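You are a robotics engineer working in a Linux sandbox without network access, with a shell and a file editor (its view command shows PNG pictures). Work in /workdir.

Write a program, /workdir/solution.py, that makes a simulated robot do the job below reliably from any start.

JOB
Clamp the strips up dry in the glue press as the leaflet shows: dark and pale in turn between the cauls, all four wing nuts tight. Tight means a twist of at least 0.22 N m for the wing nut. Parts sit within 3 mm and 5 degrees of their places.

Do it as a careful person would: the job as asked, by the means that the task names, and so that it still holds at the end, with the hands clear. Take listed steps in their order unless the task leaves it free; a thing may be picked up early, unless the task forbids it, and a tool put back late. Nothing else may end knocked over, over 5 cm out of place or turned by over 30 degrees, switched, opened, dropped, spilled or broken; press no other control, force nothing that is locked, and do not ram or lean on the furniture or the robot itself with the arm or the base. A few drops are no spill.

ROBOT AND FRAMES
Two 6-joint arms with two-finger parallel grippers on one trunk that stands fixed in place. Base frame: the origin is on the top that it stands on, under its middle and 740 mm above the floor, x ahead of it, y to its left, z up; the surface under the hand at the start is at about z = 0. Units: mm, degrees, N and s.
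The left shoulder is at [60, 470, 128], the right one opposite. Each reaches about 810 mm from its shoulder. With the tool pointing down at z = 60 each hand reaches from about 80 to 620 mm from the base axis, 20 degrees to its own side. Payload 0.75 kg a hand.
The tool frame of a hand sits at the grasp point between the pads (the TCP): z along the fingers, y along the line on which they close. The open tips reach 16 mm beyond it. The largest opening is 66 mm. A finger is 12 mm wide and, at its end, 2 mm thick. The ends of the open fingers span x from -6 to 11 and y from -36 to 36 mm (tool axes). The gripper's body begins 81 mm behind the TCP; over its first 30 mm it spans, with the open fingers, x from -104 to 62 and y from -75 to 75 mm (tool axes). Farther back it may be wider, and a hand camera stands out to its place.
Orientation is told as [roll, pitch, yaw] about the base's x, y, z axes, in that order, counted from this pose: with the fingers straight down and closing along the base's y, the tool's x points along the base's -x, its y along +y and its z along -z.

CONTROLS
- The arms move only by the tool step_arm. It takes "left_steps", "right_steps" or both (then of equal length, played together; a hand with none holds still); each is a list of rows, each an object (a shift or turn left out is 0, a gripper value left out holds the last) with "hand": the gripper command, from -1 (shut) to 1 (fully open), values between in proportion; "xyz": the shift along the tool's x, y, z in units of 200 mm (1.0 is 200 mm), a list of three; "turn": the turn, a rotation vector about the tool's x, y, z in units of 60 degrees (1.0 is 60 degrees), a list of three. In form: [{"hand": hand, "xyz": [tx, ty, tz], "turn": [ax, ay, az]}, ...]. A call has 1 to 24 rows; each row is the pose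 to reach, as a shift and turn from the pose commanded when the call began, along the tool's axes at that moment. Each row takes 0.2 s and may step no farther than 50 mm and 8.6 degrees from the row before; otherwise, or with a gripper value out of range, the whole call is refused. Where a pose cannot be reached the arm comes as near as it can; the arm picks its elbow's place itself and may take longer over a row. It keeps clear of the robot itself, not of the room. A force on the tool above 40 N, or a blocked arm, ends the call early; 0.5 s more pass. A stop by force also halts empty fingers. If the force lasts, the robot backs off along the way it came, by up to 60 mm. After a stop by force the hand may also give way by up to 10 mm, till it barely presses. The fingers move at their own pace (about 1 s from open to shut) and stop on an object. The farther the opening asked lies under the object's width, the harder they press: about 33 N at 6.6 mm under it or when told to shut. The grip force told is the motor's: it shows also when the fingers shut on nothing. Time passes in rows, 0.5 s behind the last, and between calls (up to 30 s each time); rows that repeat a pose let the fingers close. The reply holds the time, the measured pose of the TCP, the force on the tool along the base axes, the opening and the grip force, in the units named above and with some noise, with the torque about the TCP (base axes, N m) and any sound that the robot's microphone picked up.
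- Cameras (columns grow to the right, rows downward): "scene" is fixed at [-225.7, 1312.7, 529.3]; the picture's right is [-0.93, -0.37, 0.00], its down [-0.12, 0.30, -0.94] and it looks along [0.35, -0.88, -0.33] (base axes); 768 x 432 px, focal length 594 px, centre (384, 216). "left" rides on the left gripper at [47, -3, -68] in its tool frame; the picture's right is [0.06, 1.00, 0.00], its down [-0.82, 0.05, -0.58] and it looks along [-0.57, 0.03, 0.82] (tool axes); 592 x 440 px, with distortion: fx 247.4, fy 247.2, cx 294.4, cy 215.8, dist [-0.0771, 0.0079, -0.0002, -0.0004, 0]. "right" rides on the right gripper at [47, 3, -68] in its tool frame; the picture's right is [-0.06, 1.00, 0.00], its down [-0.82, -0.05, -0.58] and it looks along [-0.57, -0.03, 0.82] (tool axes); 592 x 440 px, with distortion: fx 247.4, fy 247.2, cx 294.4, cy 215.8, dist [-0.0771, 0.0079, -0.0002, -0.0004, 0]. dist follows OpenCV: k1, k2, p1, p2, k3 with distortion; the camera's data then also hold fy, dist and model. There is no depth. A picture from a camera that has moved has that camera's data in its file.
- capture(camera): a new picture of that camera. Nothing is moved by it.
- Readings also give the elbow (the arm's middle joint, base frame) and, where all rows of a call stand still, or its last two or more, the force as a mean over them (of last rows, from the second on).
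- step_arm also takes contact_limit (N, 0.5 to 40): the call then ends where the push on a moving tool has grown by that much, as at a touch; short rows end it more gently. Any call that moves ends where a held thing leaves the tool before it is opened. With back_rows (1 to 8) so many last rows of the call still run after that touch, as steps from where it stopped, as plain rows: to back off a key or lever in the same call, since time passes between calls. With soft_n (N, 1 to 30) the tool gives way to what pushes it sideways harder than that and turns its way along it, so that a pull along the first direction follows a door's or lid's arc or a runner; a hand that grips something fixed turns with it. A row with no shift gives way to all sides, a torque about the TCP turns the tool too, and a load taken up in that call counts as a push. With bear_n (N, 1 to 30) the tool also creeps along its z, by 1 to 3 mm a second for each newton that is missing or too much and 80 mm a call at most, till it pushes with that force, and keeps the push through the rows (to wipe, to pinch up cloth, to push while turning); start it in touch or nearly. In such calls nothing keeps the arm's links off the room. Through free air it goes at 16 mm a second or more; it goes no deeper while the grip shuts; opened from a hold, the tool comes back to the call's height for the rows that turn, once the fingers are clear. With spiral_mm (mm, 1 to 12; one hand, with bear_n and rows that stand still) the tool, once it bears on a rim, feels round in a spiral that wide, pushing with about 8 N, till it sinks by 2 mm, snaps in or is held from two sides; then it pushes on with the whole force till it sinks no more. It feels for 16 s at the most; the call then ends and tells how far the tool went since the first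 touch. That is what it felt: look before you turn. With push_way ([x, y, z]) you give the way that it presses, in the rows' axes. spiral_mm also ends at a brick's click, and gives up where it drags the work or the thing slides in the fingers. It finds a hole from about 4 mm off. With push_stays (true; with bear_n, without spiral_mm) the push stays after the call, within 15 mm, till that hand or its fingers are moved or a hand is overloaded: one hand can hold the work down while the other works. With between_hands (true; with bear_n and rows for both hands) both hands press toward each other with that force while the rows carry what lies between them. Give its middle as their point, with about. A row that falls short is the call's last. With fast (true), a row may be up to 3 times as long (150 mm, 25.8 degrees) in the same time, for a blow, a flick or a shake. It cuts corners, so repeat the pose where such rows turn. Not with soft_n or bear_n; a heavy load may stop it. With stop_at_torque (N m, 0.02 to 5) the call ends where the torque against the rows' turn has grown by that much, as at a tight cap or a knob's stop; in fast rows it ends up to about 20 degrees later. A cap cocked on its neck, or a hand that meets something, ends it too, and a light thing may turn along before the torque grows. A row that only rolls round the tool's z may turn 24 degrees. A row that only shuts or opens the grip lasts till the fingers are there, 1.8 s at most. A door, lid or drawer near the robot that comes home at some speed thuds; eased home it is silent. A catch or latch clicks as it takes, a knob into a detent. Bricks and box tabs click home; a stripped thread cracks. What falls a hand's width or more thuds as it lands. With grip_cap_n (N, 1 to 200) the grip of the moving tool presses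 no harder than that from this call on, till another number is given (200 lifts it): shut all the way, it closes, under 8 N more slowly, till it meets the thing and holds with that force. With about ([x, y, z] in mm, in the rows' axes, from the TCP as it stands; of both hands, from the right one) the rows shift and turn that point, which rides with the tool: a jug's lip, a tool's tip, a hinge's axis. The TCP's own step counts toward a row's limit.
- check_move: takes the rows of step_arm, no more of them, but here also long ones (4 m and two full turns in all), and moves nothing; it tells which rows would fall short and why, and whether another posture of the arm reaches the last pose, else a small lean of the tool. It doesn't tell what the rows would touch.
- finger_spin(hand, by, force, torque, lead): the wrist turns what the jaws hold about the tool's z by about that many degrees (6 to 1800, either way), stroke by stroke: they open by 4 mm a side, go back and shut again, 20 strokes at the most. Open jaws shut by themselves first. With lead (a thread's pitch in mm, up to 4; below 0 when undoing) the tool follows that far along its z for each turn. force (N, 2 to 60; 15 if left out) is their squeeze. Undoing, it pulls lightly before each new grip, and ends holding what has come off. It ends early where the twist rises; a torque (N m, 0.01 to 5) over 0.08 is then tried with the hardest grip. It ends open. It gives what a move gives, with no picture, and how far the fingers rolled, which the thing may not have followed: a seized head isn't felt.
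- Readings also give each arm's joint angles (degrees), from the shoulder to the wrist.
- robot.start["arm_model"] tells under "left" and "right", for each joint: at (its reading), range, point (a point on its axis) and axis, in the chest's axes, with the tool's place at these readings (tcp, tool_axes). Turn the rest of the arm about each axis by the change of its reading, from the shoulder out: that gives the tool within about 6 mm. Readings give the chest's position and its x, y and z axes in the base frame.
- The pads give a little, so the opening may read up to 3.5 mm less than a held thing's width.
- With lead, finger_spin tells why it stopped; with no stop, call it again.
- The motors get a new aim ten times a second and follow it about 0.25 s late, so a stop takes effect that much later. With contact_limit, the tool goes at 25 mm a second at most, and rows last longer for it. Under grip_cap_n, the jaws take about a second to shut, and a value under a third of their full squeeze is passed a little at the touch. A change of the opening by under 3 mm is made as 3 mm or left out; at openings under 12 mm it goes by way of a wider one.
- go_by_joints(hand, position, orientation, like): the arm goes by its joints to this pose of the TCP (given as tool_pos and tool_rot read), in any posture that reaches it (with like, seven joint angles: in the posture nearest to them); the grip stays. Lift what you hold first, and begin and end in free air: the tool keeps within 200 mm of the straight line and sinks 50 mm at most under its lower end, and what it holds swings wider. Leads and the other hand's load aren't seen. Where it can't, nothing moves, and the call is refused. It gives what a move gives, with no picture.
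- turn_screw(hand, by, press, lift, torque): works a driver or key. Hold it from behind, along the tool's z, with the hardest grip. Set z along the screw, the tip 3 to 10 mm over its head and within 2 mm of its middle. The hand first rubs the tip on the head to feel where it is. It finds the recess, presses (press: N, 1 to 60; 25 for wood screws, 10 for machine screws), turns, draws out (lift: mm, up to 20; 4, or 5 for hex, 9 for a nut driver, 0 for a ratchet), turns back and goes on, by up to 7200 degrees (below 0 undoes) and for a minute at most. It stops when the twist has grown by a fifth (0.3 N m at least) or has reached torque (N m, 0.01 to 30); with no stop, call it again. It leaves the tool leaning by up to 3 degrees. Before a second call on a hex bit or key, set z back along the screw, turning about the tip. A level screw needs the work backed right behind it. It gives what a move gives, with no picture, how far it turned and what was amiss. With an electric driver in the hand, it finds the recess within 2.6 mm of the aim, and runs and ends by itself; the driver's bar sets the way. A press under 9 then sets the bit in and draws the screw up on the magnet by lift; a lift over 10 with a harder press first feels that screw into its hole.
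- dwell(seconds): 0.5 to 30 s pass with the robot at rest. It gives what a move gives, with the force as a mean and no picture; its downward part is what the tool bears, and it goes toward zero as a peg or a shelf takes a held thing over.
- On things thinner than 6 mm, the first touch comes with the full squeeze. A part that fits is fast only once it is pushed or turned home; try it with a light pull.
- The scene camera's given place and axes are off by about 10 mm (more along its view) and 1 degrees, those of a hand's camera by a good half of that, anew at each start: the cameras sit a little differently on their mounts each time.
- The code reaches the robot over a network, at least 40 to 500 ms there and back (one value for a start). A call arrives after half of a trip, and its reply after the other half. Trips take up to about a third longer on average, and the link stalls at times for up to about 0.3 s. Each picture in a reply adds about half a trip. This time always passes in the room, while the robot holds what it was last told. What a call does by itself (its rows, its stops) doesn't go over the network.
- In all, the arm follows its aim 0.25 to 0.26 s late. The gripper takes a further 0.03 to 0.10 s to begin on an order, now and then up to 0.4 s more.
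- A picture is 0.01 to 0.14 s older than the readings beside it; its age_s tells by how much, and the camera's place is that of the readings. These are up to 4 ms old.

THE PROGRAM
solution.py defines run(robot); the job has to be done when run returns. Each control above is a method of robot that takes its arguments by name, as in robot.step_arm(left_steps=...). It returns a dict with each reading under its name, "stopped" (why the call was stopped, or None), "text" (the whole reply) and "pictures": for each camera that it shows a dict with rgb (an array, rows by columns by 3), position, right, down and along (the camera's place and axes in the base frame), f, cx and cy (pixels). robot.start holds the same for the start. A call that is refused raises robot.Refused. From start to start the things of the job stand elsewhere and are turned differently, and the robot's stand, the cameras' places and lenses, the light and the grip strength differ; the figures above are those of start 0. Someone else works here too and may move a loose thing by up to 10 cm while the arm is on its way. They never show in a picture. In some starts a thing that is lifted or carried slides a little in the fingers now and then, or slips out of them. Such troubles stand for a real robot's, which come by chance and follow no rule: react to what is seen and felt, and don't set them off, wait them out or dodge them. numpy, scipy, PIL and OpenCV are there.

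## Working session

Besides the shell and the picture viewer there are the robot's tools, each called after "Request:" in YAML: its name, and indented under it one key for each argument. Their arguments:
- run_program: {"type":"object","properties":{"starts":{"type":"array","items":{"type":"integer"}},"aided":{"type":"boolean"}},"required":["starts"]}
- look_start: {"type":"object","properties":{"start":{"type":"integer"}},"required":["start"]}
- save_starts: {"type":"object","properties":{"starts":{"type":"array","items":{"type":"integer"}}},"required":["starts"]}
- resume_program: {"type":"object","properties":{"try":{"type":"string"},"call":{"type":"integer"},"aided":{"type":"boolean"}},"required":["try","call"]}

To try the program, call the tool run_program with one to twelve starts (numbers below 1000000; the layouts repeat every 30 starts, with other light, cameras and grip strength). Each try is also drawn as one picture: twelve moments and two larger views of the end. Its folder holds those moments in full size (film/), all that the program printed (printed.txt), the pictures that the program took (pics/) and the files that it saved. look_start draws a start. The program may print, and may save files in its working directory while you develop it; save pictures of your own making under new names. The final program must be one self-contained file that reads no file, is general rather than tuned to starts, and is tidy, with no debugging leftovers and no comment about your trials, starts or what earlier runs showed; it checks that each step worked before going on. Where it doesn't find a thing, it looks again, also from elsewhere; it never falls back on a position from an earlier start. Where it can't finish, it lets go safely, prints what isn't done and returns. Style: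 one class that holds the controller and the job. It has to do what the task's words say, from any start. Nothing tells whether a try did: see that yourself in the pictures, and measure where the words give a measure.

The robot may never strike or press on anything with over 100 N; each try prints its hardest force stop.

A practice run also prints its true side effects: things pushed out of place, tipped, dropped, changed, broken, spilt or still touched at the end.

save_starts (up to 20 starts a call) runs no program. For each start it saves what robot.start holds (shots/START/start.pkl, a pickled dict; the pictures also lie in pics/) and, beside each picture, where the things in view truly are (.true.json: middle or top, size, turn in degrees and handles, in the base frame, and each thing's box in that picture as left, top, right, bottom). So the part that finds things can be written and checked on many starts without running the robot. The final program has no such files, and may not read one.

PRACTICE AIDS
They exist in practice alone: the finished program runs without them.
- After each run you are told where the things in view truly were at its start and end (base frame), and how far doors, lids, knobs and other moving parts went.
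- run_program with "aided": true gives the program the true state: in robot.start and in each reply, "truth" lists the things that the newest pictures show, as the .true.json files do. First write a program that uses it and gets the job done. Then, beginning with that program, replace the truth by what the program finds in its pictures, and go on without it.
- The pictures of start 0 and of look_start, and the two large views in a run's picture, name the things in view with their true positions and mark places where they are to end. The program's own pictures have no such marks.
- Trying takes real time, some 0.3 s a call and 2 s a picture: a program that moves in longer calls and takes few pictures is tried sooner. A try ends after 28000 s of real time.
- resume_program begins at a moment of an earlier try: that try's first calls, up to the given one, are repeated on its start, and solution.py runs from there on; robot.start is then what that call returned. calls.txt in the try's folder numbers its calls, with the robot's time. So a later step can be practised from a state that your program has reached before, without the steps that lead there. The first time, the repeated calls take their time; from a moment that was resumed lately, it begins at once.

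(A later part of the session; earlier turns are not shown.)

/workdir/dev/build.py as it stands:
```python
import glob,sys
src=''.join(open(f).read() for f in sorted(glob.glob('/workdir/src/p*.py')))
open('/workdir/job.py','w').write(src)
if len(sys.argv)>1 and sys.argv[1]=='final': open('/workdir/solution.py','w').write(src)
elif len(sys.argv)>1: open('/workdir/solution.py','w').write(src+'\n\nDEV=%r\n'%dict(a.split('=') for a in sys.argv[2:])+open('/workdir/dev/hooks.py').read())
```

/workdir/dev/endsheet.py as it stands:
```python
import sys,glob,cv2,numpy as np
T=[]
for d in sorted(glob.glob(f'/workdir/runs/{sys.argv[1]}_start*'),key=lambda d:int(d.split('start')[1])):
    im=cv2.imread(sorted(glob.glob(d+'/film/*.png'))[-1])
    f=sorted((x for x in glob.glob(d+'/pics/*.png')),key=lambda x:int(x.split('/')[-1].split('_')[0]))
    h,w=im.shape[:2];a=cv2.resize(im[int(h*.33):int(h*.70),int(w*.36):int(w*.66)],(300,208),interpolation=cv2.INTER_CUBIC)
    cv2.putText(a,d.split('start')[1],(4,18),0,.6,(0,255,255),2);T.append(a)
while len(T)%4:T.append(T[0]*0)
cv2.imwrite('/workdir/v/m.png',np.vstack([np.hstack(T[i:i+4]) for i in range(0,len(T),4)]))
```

View /workdir/v/m.png

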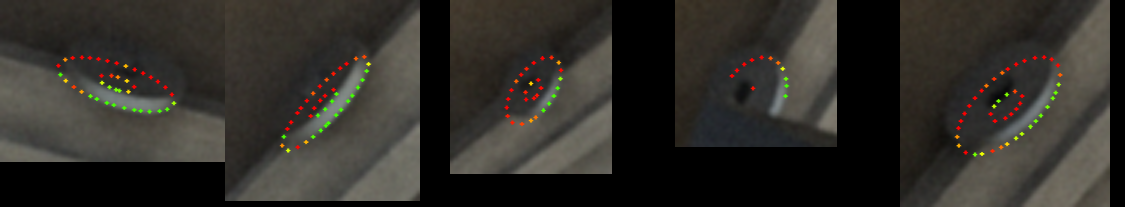

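```bash
cd /workdir; cat src/p1_geometry.py; sed -n 1,119p src/p3_state.py
```

```text
"""Clamp dark and pale strips up dry in the glue press.

The arms read their own place poorly, so the hand cameras do the measuring: the
edges of known shapes are fitted to each picture, and one Kalman filter holds the
errors of both arms and the poses of all parts.  Lengths are in mm, angles in
degrees, poses are 4 x 4 matrices, and a twist is a shift followed by a turn.
"""
import contextlib
import itertools
import math
from types import SimpleNamespace

import cv2
import numpy as np
from scipy.ndimage import gaussian_filter1d
from scipy.spatial import ConvexHull
from scipy.spatial.transform import Rotation

RAD = math.pi / 180
UP = np.array([0.0, 0.0, 1.0])


class Trouble(Exception):
    """A step did not work; the message says which."""


class NoWay(Trouble):
    """A move could not be planned; nothing has moved."""


class Record(SimpleNamespace):
    """Plain data that is compared by identity."""

    __eq__, __ne__, __hash__ = object.__eq__, object.__ne__, object.__hash__


# ---------------------------------------------------------------- geometry

def frame(position=(0, 0, 0), turn=(0, 0, 0)):
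    pose = np.eye(4)
    pose[:3, :3] = cv2.Rodrigues(np.asarray(turn, float) * RAD)[0]
    pose[:3, 3] = position
    return pose


def turned(x=0, y=0, z=0):
    return frame(turn=(x, y, z))


def shifted(pose, shift):
    pose = pose.copy()
    pose[:3, 3] += shift
    return pose


def twisted(pose, twist, pivot):
    """The pose turned about a point and shifted, all in its parent's frame."""
    return frame(pivot + twist[:3], twist[3:]) @ shifted(pose, -pivot)


def inverse(pose):
    result = np.eye(4)
    result[:3, :3] = pose[:3, :3].T
    result[:3, 3] = -pose[:3, 3] @ pose[:3, :3]
    return result


def apply(pose, points):
    return np.asarray(points, float) @ pose[:3, :3].T + pose[:3, 3]


def turn_between(start, end):
    return Rotation.from_matrix(end[:3, :3] @ start[:3, :3].T).as_rotvec(degrees=True)


def blend(start, end, share):
    twist = np.r_[end[:3, 3] - start[:3, 3], turn_between(start, end)]
    return twisted(start, share * twist, start[:3, 3])


def size(vector):
    return float(np.linalg.norm(vector))


def unit(vector):
    return np.asarray(vector, float) / size(vector)


def heading(vector):
    return math.atan2(vector[1], vector[0]) / RAD


def lean(pose):
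    """How far the z axis of a pose is from the vertical."""
    return math.acos(min(1.0, abs(pose[2, 2]))) / RAD


def lever(axes, origin, centre):
    """Matrix that restates a twist about origin, along axes, as one about centre."""
    matrix = np.zeros((6, 6))
    matrix[:3, :3] = matrix[3:, 3:] = axes
    matrix[:3, 3:] = np.cross(axes.T, centre - origin).T * RAD
    return matrix


def project(view, points):
    """Pixels of base-frame points; those out of the lens's field go far outside."""
    local = apply(inverse(view.camera), points)
    depth = np.maximum(local[..., 2], 1.0)
    x, y = np.clip(local[..., 0] / depth, -3, 3), np.clip(local[..., 1] / depth, -3, 3)
    r = x * x + y * y
    k1, k2, p1, p2, k3 = view.distortion
    gain = 1 + r * (k1 + r * (k2 + r * k3))
    u = x * gain + 2 * p1 * x * y + p2 * (r + 2 * x * x)
    v = y * gain + 2 * p2 * x * y + p1 * (r + 2 * y * y)
    pixels = np.stack([u, v], -1) * view.focal + view.centre
    pixels[local[..., 2] < 10] = -1e3
    return pixels


def in_picture(view, pixels, border=5):
    return ((pixels > border) & (pixels < np.array(view.rgb.shape[1::-1]) - 1 - border)).all(-1)


def sample(image, pixels):
    pixels = pixels.astype(np.float32)
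    return cv2.remap(image, pixels[..., 0], pixels[..., 1], cv2.INTER_LINEAR,
                     borderMode=cv2.BORDER_REPLICATE)


# -------------------------------------------------------------------- arms

UPPER_ARM, FOREARM, HAND_LENGTH = (60.0, 0.0, 300.0), 300.0, 200.0
REACH = 603.0
JOINT_LOW = np.array([-120, -100, 12, -120, 12, -170])
JOINT_HIGH = np.array([120, 67, 170, 120, 122, 170])
TOOL_DOWN = turned(y=180)
FLANGE = frame((HAND_LENGTH, 0, 0), (0, 90, 0))
PINCH = np.array([4.0, 0.0, 12.0])
FINGERTIP = 15.5
OPEN = 66.0


def joint_frames(side, q):
    """Frames of the six joints and of the tool, seen from the shoulder."""
    links = [turned(z=-side * q[0]), turned(y=q[1]), frame(UPPER_ARM, (0, q[2] - 90, 0)),
             frame((FOREARM, 0, 0), (-side * q[3], 0, 0)), turned(y=q[4]),
             turned(x=-side * q[5]), FLANGE]
    return list(itertools.accumulate(links, np.matmul))


def joint_twists(side, frames, centre):
    """Twist about centre that one degree of each joint gives, one to a column."""
    axes = np.array([sign * pose[:3, axis] for pose, axis, sign in
                     zip(frames, (2, 1, 1, 0, 1, 0), (-side, 1, 1, -side, 1, -side))])
    origins = np.array([pose[:3, 3] for pose in frames[:6]])
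    return np.hstack([np.cross(axes, centre - origins) * RAD, axes]).T


def joint_angles(side, tool):
    """Elbow-up joint angles for a tool pose seen from the shoulder, and the stretch."""
    x, y, z = tool[:3, 3] - HAND_LENGTH * tool[:3, 2]
    upper, crank = size(UPPER_ARM), math.atan2(UPPER_ARM[0], UPPER_ARM[2])
    stretch = math.sqrt(x * x + y * y + z * z)
    bend = math.acos(max(-1, min(1, (stretch ** 2 - upper ** 2 - FOREARM ** 2) / (2 * upper * FOREARM))))
    swing = math.atan2(y, x)
    shoulder = (math.atan2(math.hypot(x, y), z) - crank
                - math.atan2(FOREARM * math.sin(bend), upper + FOREARM * math.cos(bend)))
    forearm = turned(z=swing / RAD) @ turned(y=(shoulder + bend + crank) / RAD - 90)
    wrist = forearm[:3, :3].T @ tool[:3, :3] @ FLANGE[:3, :3].T
    q = [-side * swing, shoulder, bend + crank, -side * math.atan2(wrist[1, 0], -wrist[2, 0]),
         math.acos(max(-1, min(1, wrist[0, 0]))), -side * math.atan2(wrist[0, 1], wrist[0, 2])]
    return np.array(q) / RAD, stretch


def joint_lag(side, q):
    """How far each joint sags under the arm's weight, and how far friction holds it back."""
    frames = joint_frames(side, q)
    masses = ((frames[2][:3, 3], 0.8), (frames[3][:3, 3], 0.5), (apply(frames[6], (-15, 0, -110)), 0.9))
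    torque = np.zeros(6)
    for (point, mass), carried_by in zip(masses, (2, 3, 6)):
        torque[:carried_by] -= joint_twists(side, frames, point)[2, :carried_by] / RAD * mass * 9.81e-3
    sag = torque * (0, 0.11, 0.2, 0.5, 0.6, 0)
    friction = np.abs(torque) * (0, 0.07, 0.1, 0, 0.1, 0) + (0.2, 0.06, 0.08, 0.13, 0.08, 0.3)
    return sag, friction


def hand_pose(position, facing=0, tilt=0):
    """Tool pose with the camera looking toward facing and the fingers tilted that way."""
    return frame(position, (0, 0, facing)) @ turned(y=-tilt) @ TOOL_DOWN


# --------------------------------------------------------------------- job
# Spreads are standard deviations of a twist.

SLACK = np.array([0.4, 0.4, 0.4, 0.08, 0.08, 0.08])
GRAIN = np.array([0.06, 0.06, 0.06, 0.03, 0.03, 0.03])
LOOSE = (2, 2, 3, 7, 7, 4)
SLIPS = ((1.5, 0.3, 1.5, 1, 3, 1), (6, 0.5, 6, 2, 15, 2))
FAINT, SEEN, FAIR, SURE = 0.32, 0.45, 0.5, 0.62
HOVER, ASLANT = 45.0, 35.0
TIGHT, TWIST_PER_DEGREE = 0.36, 0.08
WHOLE_TABLE = (340, 0), (300, 680)
SMALL_PARTS = {PIN: "guide pin", WASHER: "washer", NUT: "wing nut"}
PLANKS = {"green caul": CAUL, "dark strip": STRIP, "pale strip": STRIP, "cross batten": BATTEN}
PLANK_COUNTS = {CAUL: 2, STRIP: 6, BATTEN: 2}
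LAYERS = ["green caul"] + ["dark strip", "pale strip"] * 3 + ["green caul"]


def flat(shift, turn):
    """Spread of a thing that lies on a known level."""
    return np.array([shift, shift, 0.1, 0.03, 0.03, turn])


def darkness(colour):
    """A measure that is greater for the dark, reddish wood than for the pale, yellowish one."""
    red, green, blue = colour
    return math.atan2(red - green, green - blue) / RAD - 30 * math.log((green + 1) / 100)


def part_name(shape, colour, dark_from):
    """What a thing of this shape and colour is; None if it is no part of the job."""
    red, green, blue = colour
    if shape in (WASHER, NUT):
        return SMALL_PARTS[shape] if red - blue < 0.3 * red else None
    if shape in (PIN, BATTEN):
        return SMALL_PARTS.get(shape, "cross batten") if red > blue + 15 else None
    if green > red:
        return "green caul"
    return "dark strip" if darkness(colour) > dark_from else "pale strip"


def stand_in(shape, placed=False):
    """A thing that is still being looked for."""
    return Record(shape=shape, slot=True, holder=None, placed=placed)


def make_grip(point, facing, tilt, width, opening, cost=0.0, play=0.0, about=np.eye(4), depth=0.0):
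    """A tool pose in a thing's frame that pinches point, so much deeper; play is how far it may be raised."""
    tool = about @ hand_pose((0, 0, 0), facing, tilt)
    return Record(tool=shifted(tool, point - apply(tool, PINCH - depth * UP)), width=width, opening=opening,
                  play=play, cost=cost)


def make_goal(pose, rise, spare=0.0, cost=0.0, final=True):
    """A place for a thing: it comes in from rise above it, and may be let go up to spare above it."""
    return Record(pose=pose, rise=rise, spare=spare, cost=cost, final=final)


def plank_grips(shape):
    return [make_grip((along, 0, low - shape.thickness / 2), facing, tilt, shape.width, shape.width + spare,
                      (tilt / 25) ** 2 + abs(along) / 15 + (11 - spare) / 4 + (low - 4) / 3, 6)
            for facing in (0, 180) for tilt in range(-30, 41, 5) for spare in (11, 6)
            for along in (0, -18, 18, -40, 40) for low in (4, 12)[:1 + (shape is BATTEN)]]


def side_grips(shape):
    """By the faces of a plank that stands on its narrow side."""
    return [make_grip((along, shape.width / 2 - 9, 0), facing, tilt, shape.thickness, shape.thickness + 14,
                      (tilt / 25) ** 2 + abs(along) / 15, 0, turned(x=-90))
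            for facing in (0, 180) for tilt in range(-30, 41, 10) for along in (0, -18, 18, -40, 40)]


def touch_grips(shape, pose, way):
    """The fingertips on top of a part, spread along it or shut, to slide it this way without tipping it."""
    ends = apply(pose, shape.keys)
    top = frame(pose[:3, 3] + (shape.thickness / 2 + FINGERTIP - PINCH[2]) * UP, (0, 0, heading(ends[0] - ends[-1])))
    about, back = inverse(pose) @ top, -6 * (way @ top[:3, 1]) * (shape in PLANK_COUNTS)
    spread = min(40, 1.2 * shape.radius)
    return ([make_grip(apply(about, (0, back, 0)), facing, tilt, 0, spread, (tilt / 25) ** 2, 0, about)
             for facing in (90, 270) for tilt in range(-30, 41, 10)]
            + [make_grip(apply(about, (along * spread, back, 1)), facing, tilt, 0, 4,
                         3 + (tilt / 25) ** 2 + 4 * abs(along), 0, about)
               for facing in range(0, 360, 30) for tilt in (-30, 0, 20, 40) for along in (0, -0.6, 0.6)])


def pin_grips():
    """Near either end of a pin; with the fingers tilted back the camera would look along it."""
    return [make_grip((0, 0, end * 31), facing, tilt, 10, 26, (tilt / 30) ** 2 + 3 * (tilt < 0), 3.5,
                      turned(x=90 - 90 * end))
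            for end in (1, -1) for facing in range(0, 360, 15) for tilt in (*range(-10, 41, 10), 55)]


def washer_grips():
    return [make_grip((0, 0, 0), facing, tilt, 28, 38, (tilt / 25) ** 2, 6.5)
            for facing in range(0, 360, 15) for tilt in range(0, 36, 5)]


def nut_grips():
    """Across the wing tips of a nut that stands."""
    return [make_grip((0, 0, 14.5), facing, tilt, WING_SPAN, WING_SPAN + 11, ((tilt - 10) / 25) ** 2, depth=5)
            for facing in (90, 270) for tilt in range(-30, 51, 5)]


def lying_grips(about):
    """Across the wing tips of a nut that lies, or over the ends of its hub; about is level, with x along the hub."""
    rolled, _, tipped = about[:3, 2] / RAD
    return ([make_grip((0, 0, 15.5), facing, tilt, WING_SPAN, WING_SPAN + 11, (tilt / 45) ** 4 + (rolled / 4) ** 2,
                       8, about, 4) for facing in (0, 180) for tilt in range(-35, 56, 5)]
            + [make_grip(5.5 * UP + 7 * about[:3, 2], facing, tilt, 11, 19 + abs(tipped) / 3,
                         (tilt / 30) ** 2 + (tipped / 6) ** 2, 0, about)
               for facing in (90, 270) for tilt in range(-40, 51, 10)])


def just_lifting(grips):
    """Ways that only lift a thing from where it lies."""
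    return lambda thing: (grips, [make_goal(thing.pose, HOVER)])


def spare_grips(shape):
    """Every way of taking a part at all, for one that lies awkwardly."""
```

```bash
cd /workdir/dev; python3 build.py final; python3 lint.py; cd ..; wc -l solution.py; grep -n -i -E "open\(|pickle|DEV|debug|trial[s ]|start [0-9]|truth" solution.py | head; awk 'length>120' solution.py | wc -l; grep -c "^class " solution.py; grep -n "^class " solution.py
```

```text
unused def run
2070 lines
2069 solution.py
463:# Spreads are standard deviations of a twist.
0
4
23:class Trouble(Exception):
27:class NoWay(Trouble):
31:class Record(SimpleNamespace):
586:class GluePress:
```

```bash
cd /workdir; cp -r src src_073; cp solution.py final_073.py
```

```text
(no output)
```

Request:
run_program:
  starts: [164,165,166,167,168,169,170,171,173,176,177,179]

```text
start 164: the program ran to its end; ended at 2327 s after 1045 calls; force stops 0; side effects: none; picture: runs/073_start164/film.png
truly, at the start (base frame, mm): green caul middle [321.0, 186.0, 6.0], turned 0.0 degrees; dark strip middle [211.0, 251.0, 5.0], turned -2.0 degrees; pale strip middle [288.0, -260.0, 5.0], turned 0.0 degrees; dark strip middle [308.0, 327.0, 5.0], turned 0.0 degrees; pale strip middle [308.0, -328.0, 5.0], turned 0.0 degrees; dark strip middle [321.0, 445.0, 5.0], turned -30.0 degrees; pale strip middle [323.0, -461.0, 5.0], turned 136.0 degrees; green caul middle [253.0, -197.0, 6.0], turned 1.0 degrees; cross batten middle [348.0, 62.0, 8.0], turned -92.0 degrees; cross batten middle [353.0, -74.0, 8.0], turned -90.0 degrees; guide pin middle [449.0, 109.0, 54.0], turned -90.0 degrees; guide pin middle [451.0, -171.0, 54.0], turned -90.0 degrees; wide washer middle [421.0, 62.0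, 28.0], turned -90.0 degrees; wide washer middle [422.0, 0.0, 28.0], turned -90.0 degrees; wide washer middle [422.0, -62.0, 28.0], turned -90.0 degrees; wide washer middle [423.0, -124.0, 28.0], turned -90.0 degrees
truly, at the end (base frame, mm): green caul middle [242.0, 0.0, 105.0], turned -90.0 degrees; dark strip middle [242.0, -1.0, 45.0], turned -90.0 degrees; pale strip middle [243.0, 1.0, 54.0], turned 90.0 degrees; dark strip middle [243.0, -1.0, 64.0], turned -90.0 degrees; pale strip middle [243.0, 0.0, 74.0], turned 90.0 degrees; dark strip middle [242.0, 0.0, 84.0], turned -90.0 degrees; pale strip middle [243.0, 1.0, 94.0], turned -90.0 degrees; green caul middle [243.0, 0.0, 34.0], turned 90.0 degrees; cross batten middle [242.0, 64.0, 119.0], turned 180.0 degrees; cross batten middle [243.0, -64.0, 119.0], turned -1.0 degrees; guide pin middle [243.0, 88.0, 57.0], turned -56.0 degrees; wide washer middle [201.0, 64.0, 128.0], turned 22.0 degrees; wide washer middle [285.0, 64.0, 128.0], turned -22.0 degrees; wide washer middle [284.0, -64.0, 128.0], turned -154.0 degrees; wide washer middle [201.0, -63.0, 128.0], turned 157.0 degrees; wing nut middle [201.0, 64.0, 141.0], turned 14.0 degrees
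Done: the strips are clamped up and all four wing nuts are tight.

start 165: the program ran to its end; ended at 2614 s after 1184 calls; force stops 0; side effects: none; picture: runs/073_start165/film.png
truly, at the start (base frame, mm): green caul middle [288.0, 136.0, 6.0], turned 0.0 degrees; dark strip middle [276.0, 207.0, 5.0], turned 5.0 degrees; pale strip middle [324.0, -319.0, 5.0], turned -1.0 degrees; dark strip middle [296.0, 294.0, 5.0], turned -1.0 degrees; pale strip middle [318.0, -409.0, 5.0], turned 3.0 degrees; dark strip middle [367.0, 391.0, 5.0], turned 8.0 degrees; pale strip middle [365.0, -486.0, 5.0], turned 0.0 degrees; green caul middle [285.0, -225.0, 6.0], turned 1.0 degrees; cross batten middle [341.0, 15.0, 8.0], turned -81.0 degrees; cross batten middle [344.0, -128.0, 8.0], turned -88.0 degrees; guide pin middle [448.0, 90.0, 54.0], turned -90.0 degrees; guide pin middle [448.0, -190.0, 54.0], turned -90.0 degrees; wide washer middle [420.0, 43.0, 28.0], turned -90.0 degrees; wide washer middle [420.0, -19.0, 28.0], turned -90.0 degrees; wide washer middle [420.0, -81.0, 28.0], turned -90.0 degrees; wide washer middle [420.0, -143.0, 28.0], turned -90.0 degrees
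truly, at the end (base frame, mm): green caul middle [243.0, -49.0, 34.0], turned -90.0 degrees; dark strip middle [243.0, -50.0, 45.0], turned -90.0 degrees; pale strip middle [244.0, -49.0, 54.0], turned 90.0 degrees; dark strip middle [244.0, -49.0, 64.0], turned -90.0 degrees; pale strip middle [244.0, -50.0, 74.0], turned 90.0 degrees; dark strip middle [243.0, -49.0, 84.0], turned -90.0 degrees; pale strip middle [243.0, -49.0, 94.0], turned 90.0 degrees; green caul middle [243.0, -48.0, 105.0], turned 90.0 degrees; cross batten middle [243.0, 14.0, 119.0], turned -180.0 degrees; cross batten middle [242.0, -113.0, 119.0], turned 0.0 degrees; guide pin middle [243.0, 39.0, 57.0], turned -101.0 degrees; wide washer middle [201.0, 14.0, 128.0], turned -18.0 degrees; wide washer middle [285.0, 15.0, 128.0], turned 159.0 degrees; wide washer middle [285.0, -114.0, 128.0], turned 153.0 degrees; wide washer middle [201.0, -114.0, 128.0], turned 152.0 degrees; wing nut middle [285.0, -114.0, 141.0], turned -68.0 degrees
Trying again, as the right arm fell short (stopped in row 7 (right hand): the held thing left the tool; the commanded pose is now the measured one).
Trying again, as the right arm fell short (stopped in row 16 (right hand): the held thing left the tool; the commanded pose is now the measured one).
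Done: the strips are clamped up and all four wing nuts are tight.

start 166: the program ran to its end; ended at 2711 s after 1443 calls; force stops 0; side effects: none; picture: runs/073_start166/film.png
truly, at the start (base frame, mm): green caul middle [307.0, 127.0, 6.0], turned -2.0 degrees; dark strip middle [350.0, 217.0, 5.0], turned -1.0 degrees; pale strip middle [366.0, -307.0, 5.0], turned -1.0 degrees; dark strip middle [327.0, 288.0, 5.0], turned 0.0 degrees; pale strip middle [291.0, -377.0, 5.0], turned -5.0 degrees; dark strip middle [332.0, 408.0, 5.0], turned -15.0 degrees; pale strip middle [397.0, -474.0, 5.0], turned 4.0 degrees; green caul middle [338.0, -236.0, 6.0], turned 0.0 degrees; cross batten middle [390.0, 23.0, 8.0], turned -89.0 degrees; cross batten middle [383.0, -138.0, 8.0], turned -95.0 degrees; guide pin middle [501.0, 96.0, 54.0], turned -89.0 degrees; guide pin middle [506.0, -184.0, 54.0], turned -89.0 degrees; wide washer middle [474.0, 48.0, 28.0], turned -89.0 degrees; wide washer middle [475.0, -14.0, 28.0], turned -89.0 degrees; wide washer middle [476.0, -76.0, 28.0], turned -89.0 degrees; wide washer middle [477.0, -138.0, 28.0], turned -89.0 degrees
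truly, at the end (base frame, mm): green caul middle [293.0, -50.0, 34.0], turned -90.0 degrees; dark strip middle [292.0, -50.0, 45.0], turned -90.0 degrees; pale strip middle [293.0, -49.0, 54.0], turned 90.0 degrees; dark strip middle [292.0, -50.0, 64.0], turned -90.0 degrees; pale strip middle [293.0, -49.0, 74.0], turned 90.0 degrees; dark strip middle [293.0, -49.0, 84.0], turned -90.0 degrees; pale strip middle [293.0, -50.0, 94.0], turned 90.0 degrees; green caul middle [293.0, -50.0, 105.0], turned 90.0 degrees; cross batten middle [294.0, 14.0, 119.0], turned 0.0 degrees; cross batten middle [294.0, -114.0, 119.0], turned -180.0 degrees; guide pin middle [293.0, 38.0, 57.0], turned -124.0 degrees; wide washer middle [251.0, 15.0, 128.0], turned -23.0 degrees; wide washer middle [334.0, 14.0, 128.0], turned -160.0 degrees; wide washer middle [334.0, -114.0, 128.0], turned -157.0 degrees; wide washer middle [251.0, -114.0, 128.0], turned 153.0 degrees; wing nut middle [251.0, 14.0, 141.0], turned 14.0 degrees
Done: the strips are clamped up and all four wing nuts are tight.

start 167: the program ran to its end; ended at 2427 s after 1126 calls; force stops 0; side effects: none; picture: runs/073_start167/film.png
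truly, at the start (base frame, mm): green caul middle [330.0, 130.0, 6.0], turned 4.0 degrees; dark strip middle [372.0, 214.0, 5.0], turned 4.0 degrees; pale strip middle [382.0, -301.0, 5.0], turned -3.0 degrees; dark strip middle [301.0, 287.0, 5.0], turned -2.0 degrees; pale strip middle [260.0, -378.0, 5.0], turned -6.0 degrees; dark strip middle [312.0, 357.0, 5.0], turned -177.0 degrees; pale strip middle [285.0, -465.0, 5.0], turned 0.0 degrees; green caul middle [295.0, -225.0, 6.0], turned 1.0 degrees; cross batten middle [413.0, 13.0, 8.0], turned -87.0 degrees; cross batten middle [412.0, -123.0, 8.0], turned -95.0 degrees; guide pin middle [498.0, 90.0, 54.0], turned -90.0 degrees; guide pin middle [498.0, -190.0, 54.0], turned -90.0 degrees; wide washer middle [470.0, 43.0, 28.0], turned -90.0 degrees; wide washer middle [470.0, -19.0, 28.0], turned -90.0 degrees; wide washer middle [470.0, -81.0, 28.0], turned -90.0 degrees; wide washer middle [470.0, -143.0, 28.0], turned -90.0 degrees
truly, at the end (base frame, mm): green caul middle [292.0, -48.0, 105.0], turned 90.0 degrees; dark strip middle [294.0, -49.0, 45.0], turned -90.0 degrees; pale strip middle [294.0, -49.0, 54.0], turned 90.0 degrees; dark strip middle [292.0, -49.0, 64.0], turned -90.0 degrees; pale strip middle [293.0, -49.0, 74.0], turned 90.0 degrees; dark strip middle [293.0, -49.0, 84.0], turned 90.0 degrees; pale strip middle [293.0, -48.0, 94.0], turned 90.0 degrees; green caul middle [294.0, -49.0, 34.0], turned 90.0 degrees; cross batten middle [293.0, 14.0, 119.0], turned 0.0 degrees; cross batten middle [292.0, -113.0, 119.0], turned 0.0 degrees; wide washer middle [251.0, 14.0, 128.0], turned -23.0 degrees; wide washer middle [334.0, 14.0, 128.0], turned -161.0 degrees; wide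 washer middle [334.0, -114.0, 128.0], turned -159.0 degrees; wide washer middle [251.0, -114.0, 128.0], turned 151.0 degrees; wing nut middle [251.0, 14.0, 141.0], turned 28.0 degrees; wing nut middle [335.0, -114.0, 141.0], turned 179.0 degrees
Done: the strips are clamped up and all four wing nuts are tight.

start 168: the program ran to its end; ended at 2238 s after 1127 calls; force stops 0; side effects: none; picture: runs/073_start168/film.png
truly, at the start (base frame, mm): green caul middle [266.0, 174.0, 6.0], turned 2.0 degrees; dark strip middle [286.0, 263.0, 5.0], turned 6.0 degrees; pale strip middle [227.0, -252.0, 5.0], turned 4.0 degrees; dark strip middle [288.0, 334.0, 5.0], turned 0.0 degrees; pale strip middle [317.0, -338.0, 5.0], turned 4.0 degrees; dark strip middle [342.0, 482.0, 5.0], turned -63.0 degrees; pale strip middle [296.0, -445.0, 5.0], turned 5.0 degrees; green caul middle [201.0, -177.0, 6.0], turned -1.0 degrees; cross batten middle [350.0, 63.0, 8.0], turned -104.0 degrees; cross batten middle [347.0, -135.0, 8.0], turned -100.0 degrees; guide pin middle [448.0, 140.0, 54.0], turned -90.0 degrees; guide pin middle [448.0, -140.0, 54.0], turned -90.0 degrees; wide washer middle [420.0, 93.0, 28.0], turned -90.0 degrees; wide washer middle [420.0, 31.0, 28.0], turned -90.0 degrees; wide washer middle [420.0, -31.0, 28.0], turned -90.0 degrees; wide washer middle [420.0, -93.0, 28.0], turned -90.0 degrees
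truly, at the end (base frame, mm): green caul middle [243.0, 0.0, 34.0], turned -90.0 degrees; dark strip middle [244.0, 0.0, 45.0], turned -90.0 degrees; pale strip middle [244.0, 1.0, 54.0], turned 90.0 degrees; dark strip middle [244.0, 1.0, 64.0], turned -90.0 degrees; pale strip middle [244.0, 0.0, 74.0], turned 90.0 degrees; dark strip middle [244.0, 0.0, 84.0], turned -90.0 degrees; pale strip middle [244.0, 0.0, 94.0], turned 90.0 degrees; green caul middle [244.0, -1.0, 105.0], turned -90.0 degrees; cross batten middle [243.0, 65.0, 119.0], turned 179.0 degrees; cross batten middle [243.0, -63.0, 119.0], turned -180.0 degrees; guide pin middle [244.0, 88.0, 57.0], turned -56.0 degrees; wide washer middle [201.0, 64.0, 128.0], turned 20.0 degrees; wide washer middle [284.0, 64.0, 128.0], turned -23.0 degrees; wide washer middle [284.0, -64.0, 128.0], turned -160.0 degrees; wide washer middle [201.0, -63.0, 128.0], turned -157.0 degrees; wing nut middle [201.0, 64.0, 141.0], turned 15.0 degrees
Done: the strips are clamped up and all four wing nuts are tight.

start 169: the program ran to its end; ended at 2108 s after 1046 calls; force stops 0; side effects: none; picture: runs/073_start169/film.png
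truly, at the start (base frame, mm): green caul middle [171.0, 168.0, 6.0], turned 1.0 degrees; dark strip middle [393.0, 258.0, 5.0], turned 4.0 degrees; pale strip middle [273.0, -268.0, 5.0], turned 2.0 degrees; dark strip middle [158.0, 293.0, 5.0], turned 28.0 degrees; pale strip middle [367.0, -346.0, 5.0], turned -8.0 degrees; dark strip middle [453.0, 378.0, 5.0], turned -2.0 degrees; pale strip middle [304.0, -480.0, 5.0], turned 171.0 degrees; green caul middle [283.0, -182.0, 6.0], turned -7.0 degrees; cross batten middle [358.0, 100.0, 8.0], turned -101.0 degrees; cross batten middle [355.0, -70.0, 8.0], turned -96.0 degrees; guide pin middle [448.0, 140.0, 54.0], turned -90.0 degrees; guide pin middle [448.0, -140.0, 54.0], turned -90.0 degrees; wide washer middle [420.0, 93.0, 28.0], turned -90.0 degrees; wide washer middle [420.0, 31.0, 28.0], turned -90.0 degrees; wide washer middle [420.0, -31.0, 28.0], turned -90.0 degrees; wide washer middle [420.0, -93.0, 28.0], turned -90.0 degrees
truly, at the end (base frame, mm): green caul middle [243.0, 0.0, 34.0], turned -90.0 degrees; dark strip middle [243.0, 0.0, 45.0], turned -90.0 degrees; pale strip middle [242.0, -1.0, 54.0], turned 90.0 degrees; dark strip middle [242.0, -1.0, 64.0], turned 90.0 degrees; pale strip middle [243.0, 0.0, 74.0], turned 90.0 degrees; dark strip middle [243.0, 0.0, 84.0], turned -90.0 degrees; pale strip middle [242.0, -1.0, 94.0], turned -90.0 degrees; green caul middle [242.0, 1.0, 105.0], turned 90.0 degrees; cross batten middle [243.0, 65.0, 119.0], turned 0.0 degrees; cross batten middle [243.0, -63.0, 119.0], turned 180.0 degrees; guide pin middle [243.0, 88.0, 57.0], turned -57.0 degrees; wide washer middle [201.0, 64.0, 128.0], turned -23.0 degrees; wide washer middle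 [284.0, 64.0, 128.0], turned -23.0 degrees; wide washer middle [284.0, -64.0, 128.0], turned -157.0 degrees; wide washer middle [201.0, -64.0, 128.0], turned 159.0 degrees; wing nut middle [201.0, 64.0, 141.0], turned 15.0 degrees
Done: the strips are clamped up and all four wing nuts are tight.

start 170: the program ran to its end; ended at 2212 s after 1066 calls; force stops 0; side effects: none; picture: runs/073_start170/film.png
truly, at the start (base frame, mm): green caul middle [270.0, 93.0, 6.0], turned 3.0 degrees; dark strip middle [341.0, 165.0, 5.0], turned -177.0 degrees; pale strip middle [323.0, -363.0, 5.0], turned -3.0 degrees; dark strip middle [288.0, 234.0, 5.0], turned 0.0 degrees; pale strip middle [298.0, -454.0, 5.0], turned 3.0 degrees; dark strip middle [271.0, 338.0, 5.0], turned 2.0 degrees; pale strip middle [258.0, -561.0, 5.0], turned 173.0 degrees; green caul middle [223.0, -286.0, 6.0], turned -6.0 degrees; cross batten middle [339.0, -23.0, 8.0], turned -76.0 degrees; cross batten middle [334.0, -173.0, 8.0], turned -80.0 degrees; guide pin middle [451.0, -286.0, 54.0], turned -90.0 degrees; wide washer middle [421.0, -53.0, 28.0], turned -90.0 degrees; wide washer middle [422.0, -115.0, 28.0], turned -90.0 degrees; wide washer middle [422.0, -177.0, 28.0], turned -90.0 degrees; wide washer middle [422.0, -239.0, 28.0], turned -90.0 degrees; wing nut middle [471.0, -53.0, 30.0], turned 0.0 degrees
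truly, at the end (base frame, mm): green caul middle [244.0, -99.0, 105.0], turned -90.0 degrees; dark strip middle [243.0, -101.0, 45.0], turned 90.0 degrees; pale strip middle [242.0, -100.0, 54.0], turned 90.0 degrees; dark strip middle [244.0, -100.0, 64.0], turned -90.0 degrees; pale strip middle [243.0, -100.0, 74.0], turned 90.0 degrees; dark strip middle [243.0, -101.0, 84.0], turned -90.0 degrees; pale strip middle [243.0, -100.0, 94.0], turned -90.0 degrees; green caul middle [243.0, -100.0, 34.0], turned 90.0 degrees; cross batten middle [243.0, -36.0, 119.0], turned 1.0 degrees; cross batten middle [243.0, -164.0, 119.0], turned 0.0 degrees; wide washer middle [201.0, -36.0, 128.0], turned -150.0 degrees; wide washer middle [284.0, -36.0, 128.0], turned -154.0 degrees; wide washer middle [284.0, -164.0, 128.0], turned -153.0 degrees; wide washer middle [200.0, -164.0, 128.0], turned 158.0 degrees; wing nut middle [201.0, -36.0, 141.0], turned -15.0 degrees; wing nut middle [285.0, -36.0, 141.0], turned 155.0 degrees
Trying again, as the right arm fell short (stopped in row 8 (right hand): the held thing left the tool; the commanded pose is now the measured one).
Done: the strips are clamped up and all four wing nuts are tight.

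start 171: the program ran to its end; ended at 2209 s after 1052 calls; force stops 0; side effects: none; picture: runs/073_start171/film.png
truly, at the start (base frame, mm): green caul middle [288.0, 186.0, 6.0], turned 0.0 degrees; dark strip middle [265.0, 256.0, 5.0], turned -3.0 degrees; pale strip middle [385.0, -269.0, 5.0], turned 3.0 degrees; dark strip middle [288.0, 334.0, 5.0], turned 0.0 degrees; pale strip middle [266.0, -341.0, 5.0], turned 0.0 degrees; dark strip middle [279.0, 458.0, 5.0], turned -19.0 degrees; pale strip middle [428.0, -473.0, 5.0], turned 130.0 degrees; green caul middle [256.0, -180.0, 6.0], turned -2.0 degrees; cross batten middle [341.0, 63.0, 8.0], turned -94.0 degrees; cross batten middle [345.0, -75.0, 8.0], turned -90.0 degrees; guide pin middle [448.0, 140.0, 54.0], turned -90.0 degrees; guide pin middle [448.0, -140.0, 54.0], turned -90.0 degrees; wide washer middle [420.0, 93.0, 28.0], turned -90.0 degrees; wide washer middle [420.0, 31.0, 28.0], turned -90.0 degrees; wide washer middle [420.0, -31.0, 28.0], turned -90.0 degrees; wide washer middle [420.0, -93.0, 28.0], turned -90.0 degrees
truly, at the end (base frame, mm): green caul middle [245.0, -1.0, 105.0], turned -90.0 degrees; dark strip middle [244.0, 0.0, 45.0], turned -90.0 degrees; pale strip middle [245.0, 0.0, 54.0], turned 90.0 degrees; dark strip middle [245.0, 1.0, 64.0], turned -90.0 degrees; pale strip middle [245.0, 0.0, 74.0], turned 90.0 degrees; dark strip middle [245.0, 1.0, 84.0], turned -90.0 degrees; pale strip middle [246.0, -1.0, 94.0], turned -90.0 degrees; green caul middle [244.0, 0.0, 34.0], turned 90.0 degrees; cross batten middle [243.0, 65.0, 119.0], turned 180.0 degrees; cross batten middle [243.0, -64.0, 119.0], turned -1.0 degrees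; guide pin middle [244.0, 88.0, 57.0], turned -57.0 degrees; wide washer middle [201.0, 64.0, 128.0], turned 22.0 degrees; wide washer middle [284.0, 64.0, 128.0], turned -23.0 degrees; wide washer middle [284.0, -65.0, 128.0], turned -159.0 degrees; wide washer middle [201.0, -65.0, 128.0], turned -157.0 degrees; wing nut middle [201.0, 64.0, 141.0], turned 15.0 degrees
Done: the strips are clamped up and all four wing nuts are tight.

start 173: the program ran to its end; ended at 2103 s after 1046 calls; force stops 0; side effects: none; picture: runs/073_start173/film.png
truly, at the start (base frame, mm): green caul middle [234.0, 180.0, 6.0], turned 1.0 degrees; dark strip middle [267.0, 258.0, 5.0], turned 0.0 degrees; pale strip middle [265.0, -261.0, 5.0], turned -2.0 degrees; dark strip middle [282.0, 345.0, 5.0], turned 4.0 degrees; pale strip middle [270.0, -331.0, 5.0], turned -1.0 degrees; dark strip middle [326.0, 459.0, 5.0], turned -17.0 degrees; pale strip middle [254.0, -487.0, 5.0], turned 68.0 degrees; green caul middle [278.0, -171.0, 6.0], turned 2.0 degrees; cross batten middle [342.0, 36.0, 8.0], turned -77.0 degrees; cross batten middle [535.0, -300.0, 8.0], turned 95.0 degrees; guide pin middle [459.0, 169.0, 54.0], turned -92.0 degrees; guide pin middle [450.0, -111.0, 54.0], turned -92.0 degrees; wide washer middle [429.0, 123.0, 28.0], turned -92.0 degrees; wide washer middle [427.0, 61.0, 28.0], turned -92.0 degrees; wide washer middle [425.0, -1.0, 28.0], turned -92.0 degrees; wide washer middle [423.0, -63.0, 28.0], turned -92.0 degrees
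truly, at the end (base frame, mm): green caul middle [243.0, 0.0, 105.0], turned -90.0 degrees; dark strip middle [243.0, -1.0, 45.0], turned -90.0 degrees; pale strip middle [244.0, 0.0, 54.0], turned 90.0 degrees; dark strip middle [244.0, 0.0, 64.0], turned -90.0 degrees; pale strip middle [244.0, 0.0, 74.0], turned 90.0 degrees; dark strip middle [243.0, 0.0, 84.0], turned -90.0 degrees; pale strip middle [243.0, -1.0, 94.0], turned -90.0 degrees; green caul middle [243.0, 0.0, 34.0], turned 90.0 degrees; cross batten middle [243.0, 65.0, 119.0], turned 0.0 degrees; cross batten middle [243.0, -65.0, 119.0], turned -1.0 degrees; guide pin middle [243.0, 88.0, 57.0], turned -79.0 degrees; wide washer middle [201.0, 64.0, 128.0], turned -27.0 degrees; wide washer middle [284.0, 64.0, 128.0], turned 158.0 degrees; wide washer middle [285.0, -65.0, 128.0], turned -159.0 degrees; wide washer middle [201.0, -64.0, 128.0], turned 152.0 degrees; wing nut middle [201.0, 64.0, 141.0], turned 15.0 degrees
Done: the strips are clamped up and all four wing nuts are tight.

start 176: the program ran to its end; ended at 2152 s after 1029 calls; force stops 0; side effects: none; picture: runs/073_start176/film.png
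truly, at the start (base frame, mm): green caul middle [288.0, 86.0, 6.0], turned 0.0 degrees; dark strip middle [261.0, 149.0, 5.0], turned 0.0 degrees; pale strip middle [236.0, -368.0, 5.0], turned 4.0 degrees; dark strip middle [193.0, 229.0, 5.0], turned 1.0 degrees; pale strip middle [288.0, -434.0, 5.0], turned 0.0 degrees; dark strip middle [234.0, 338.0, 5.0], turned 3.0 degrees; pale strip middle [442.0, -522.0, 5.0], turned 86.0 degrees; green caul middle [286.0, -280.0, 6.0], turned -5.0 degrees; cross batten middle [340.0, -39.0, 8.0], turned -82.0 degrees; cross batten middle [353.0, -174.0, 8.0], turned -90.0 degrees; guide pin middle [448.0, 40.0, 54.0], turned -90.0 degrees; guide pin middle [448.0, -240.0, 54.0], turned -90.0 degrees; wide washer middle [420.0, -7.0, 28.0], turned -90.0 degrees; wide washer middle [420.0, -69.0, 28.0], turned -90.0 degrees; wide washer middle [420.0, -131.0, 28.0], turned -90.0 degrees; wide washer middle [420.0, -193.0, 28.0], turned -90.0 degrees
truly, at the end (base frame, mm): green caul middle [244.0, -100.0, 105.0], turned 90.0 degrees; dark strip middle [243.0, -101.0, 45.0], turned -90.0 degrees; pale strip middle [243.0, -100.0, 54.0], turned 90.0 degrees; dark strip middle [243.0, -100.0, 64.0], turned -90.0 degrees; pale strip middle [243.0, -101.0, 74.0], turned 90.0 degrees; dark strip middle [244.0, -100.0, 84.0], turned 90.0 degrees; pale strip middle [243.0, -101.0, 94.0], turned -90.0 degrees; green caul middle [243.0, -100.0, 34.0], turned 90.0 degrees; cross batten middle [243.0, -35.0, 119.0], turned 180.0 degrees; cross batten middle [243.0, -163.0, 119.0], turned 0.0 degrees; guide pin middle [243.0, -12.0, 57.0], turned -123.0 degrees; wide washer middle [201.0, -36.0, 128.0], turned -30.0 degrees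; wide washer middle [284.0, -36.0, 128.0], turned 152.0 degrees; wide washer middle [284.0, -164.0, 128.0], turned 152.0 degrees; wide washer middle [201.0, -163.0, 128.0], turned 152.0 degrees; wing nut middle [201.0, -36.0, 141.0], turned -31.0 degrees
Done: the strips are clamped up and all four wing nuts are tight.

start 177: the program ran to its end; ended at 2295 s after 1129 calls; force stops 0; side effects: none; picture: runs/073_start177/film.png
truly, at the start (base frame, mm): green caul middle [317.0, 95.0, 6.0], turned 3.0 degrees; dark strip middle [345.0, 168.0, 5.0], turned 1.0 degrees; pale strip middle [363.0, -352.0, 5.0], turned 0.0 degrees; dark strip middle [354.0, 265.0, 5.0], turned -3.0 degrees; pale strip middle [378.0, -470.0, 5.0], turned 9.0 degrees; dark strip middle [399.0, 409.0, 5.0], turned -163.0 degrees; pale strip middle [248.0, -575.0, 5.0], turned -6.0 degrees; green caul middle [336.0, -285.0, 6.0], turned -2.0 degrees; cross batten middle [373.0, -23.0, 8.0], turned -90.0 degrees; cross batten middle [390.0, -174.0, 8.0], turned -80.0 degrees; guide pin middle [498.0, 40.0, 54.0], turned -90.0 degrees; guide pin middle [498.0, -240.0, 54.0], turned -90.0 degrees; wide washer middle [470.0, -7.0, 28.0], turned -90.0 degrees; wide washer middle [470.0, -69.0, 28.0], turned -90.0 degrees; wide washer middle [470.0, -131.0, 28.0], turned -90.0 degrees; wide washer middle [470.0, -193.0, 28.0], turned -90.0 degrees
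truly, at the end (base frame, mm): green caul middle [295.0, -100.0, 105.0], turned -90.0 degrees; dark strip middle [294.0, -100.0, 45.0], turned -90.0 degrees; pale strip middle [294.0, -100.0, 54.0], turned 90.0 degrees; dark strip middle [294.0, -99.0, 64.0], turned -90.0 degrees; pale strip middle [294.0, -100.0, 74.0], turned 90.0 degrees; dark strip middle [295.0, -99.0, 84.0], turned 90.0 degrees; pale strip middle [295.0, -100.0, 94.0], turned 90.0 degrees; green caul middle [294.0, -100.0, 34.0], turned 90.0 degrees; cross batten middle [294.0, -36.0, 119.0], turned 0.0 degrees; cross batten middle [292.0, -165.0, 119.0], turned 0.0 degrees; guide pin middle [294.0, -188.0, 57.0], turned -101.0 degrees; wide washer middle [252.0, -36.0, 128.0], turned -158.0 degrees; wide washer middle [335.0, -36.0, 128.0], turned -157.0 degrees; wide washer middle [334.0, -165.0, 128.0], turned 156.0 degrees; wide washer middle [251.0, -165.0, 128.0], turned 158.0 degrees; wing nut middle [251.0, -36.0, 141.0], turned -30.0 degrees
Done: the strips are clamped up and all four wing nuts are tight.

start 179: the program ran to its end; ended at 2380 s after 1131 calls; force stops 0; side effects: none; picture: runs/073_start179/film.png
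truly, at the start (base frame, mm): green caul middle [282.0, 86.0, 6.0], turned -1.0 degrees; dark strip middle [330.0, 160.0, 5.0], turned 1.0 degrees; pale strip middle [318.0, -361.0, 5.0], turned -6.0 degrees; dark strip middle [275.0, 241.0, 5.0], turned -7.0 degrees; pale strip middle [295.0, -433.0, 5.0], turned -1.0 degrees; dark strip middle [288.0, 376.0, 5.0], turned 178.0 degrees; pale strip middle [247.0, -570.0, 5.0], turned 54.0 degrees; green caul middle [177.0, -285.0, 6.0], turned -2.0 degrees; cross batten middle [334.0, -30.0, 8.0], turned -86.0 degrees; cross batten middle [358.0, -163.0, 8.0], turned -95.0 degrees; guide pin middle [448.0, 40.0, 54.0], turned -90.0 degrees; guide pin middle [448.0, -240.0, 54.0], turned -90.0 degrees; wide washer middle [420.0, -7.0, 28.0], turned -90.0 degrees; wide washer middle [420.0, -69.0, 28.0], turned -90.0 degrees; wide washer middle [420.0, -131.0, 28.0], turned -90.0 degrees; wide washer middle [420.0, -193.0, 28.0], turned -90.0 degrees
truly, at the end (base frame, mm): green caul middle [243.0, -100.0, 34.0], turned -90.0 degrees; dark strip middle [243.0, -100.0, 45.0], turned -90.0 degrees; pale strip middle [243.0, -99.0, 54.0], turned 90.0 degrees; dark strip middle [243.0, -99.0, 64.0], turned -90.0 degrees; pale strip middle [242.0, -99.0, 74.0], turned 90.0 degrees; dark strip middle [243.0, -99.0, 84.0], turned 90.0 degrees; pale strip middle [243.0, -100.0, 94.0], turned 90.0 degrees; green caul middle [243.0, -100.0, 105.0], turned 90.0 degrees; cross batten middle [243.0, -36.0, 119.0], turned -179.0 degrees; cross batten middle [243.0, -165.0, 119.0], turned -180.0 degrees; wide washer middle [201.0, -35.0, 128.0], turned -158.0 degrees; wide washer middle [284.0, -36.0, 128.0], turned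 167.0 degrees; wide washer middle [284.0, -164.0, 128.0], turned 165.0 degrees; wide washer middle [201.0, -164.0, 128.0], turned -149.0 degrees; wing nut middle [201.0, -36.0, 141.0], turned -30.0 degrees; wing nut middle [285.0, -36.0, 141.0], turned -30.0 degrees
Trying again, as the right arm fell short (stopped in row 6 (right hand): the held thing left the tool; the commanded pose is now the measured one).
Trying again, as the fingers missed the wing nut.
Done: the strips are clamped up and all four wing nuts are tight.
```

```bash
cd /workdir; cmp solution.py final_073.py && cmp solution.py runs/073_start164/solution.py && echo same; python3 dev/endsheet.py 073; for d in runs/073_start*; do echo "$d: $(cat $d/printed.txt | cut -c1-110 | tr '\n' '|')"; done
```

```text
same
runs/073_start164: Done: the strips are clamped up and all four wing nuts are tight.|
runs/073_start165: Trying again, as the right arm fell short (stopped in row 7 (right hand): the held thing left the tool; the co|Trying again, as the right arm fell short (stopped in row 16 (right hand): the held thing left the tool; the c|Done: the strips are clamped up and all four wing nuts are tight.|
runs/073_start166: Done: the strips are clamped up and all four wing nuts are tight.|
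runs/073_start167: Done: the strips are clamped up and all four wing nuts are tight.|
runs/073_start168: Done: the strips are clamped up and all four wing nuts are tight.|
runs/073_start169: Done: the strips are clamped up and all four wing nuts are tight.|
runs/073_start170: Trying again, as the right arm fell short (stopped in row 8 (right hand): the held thing left the tool; the co|Done: the strips are clamped up and all four wing nuts are tight.|
runs/073_start171: Done: the strips are clamped up and all four wing nuts are tight.|
runs/073_start173: Done: the strips are clamped up and all four wing nuts are tight.|
runs/073_start176: Done: the strips are clamped up and all four wing nuts are tight.|
runs/073_start177: Done: the strips are clamped up and all four wing nuts are tight.|
runs/073_start179: Trying again, as the right arm fell short (stopped in row 6 (right hand): the held thing left the tool; the co|Trying again, as the fingers missed the wing nut.|Done: the strips are clamped up and all four wing nuts are tight.|
```

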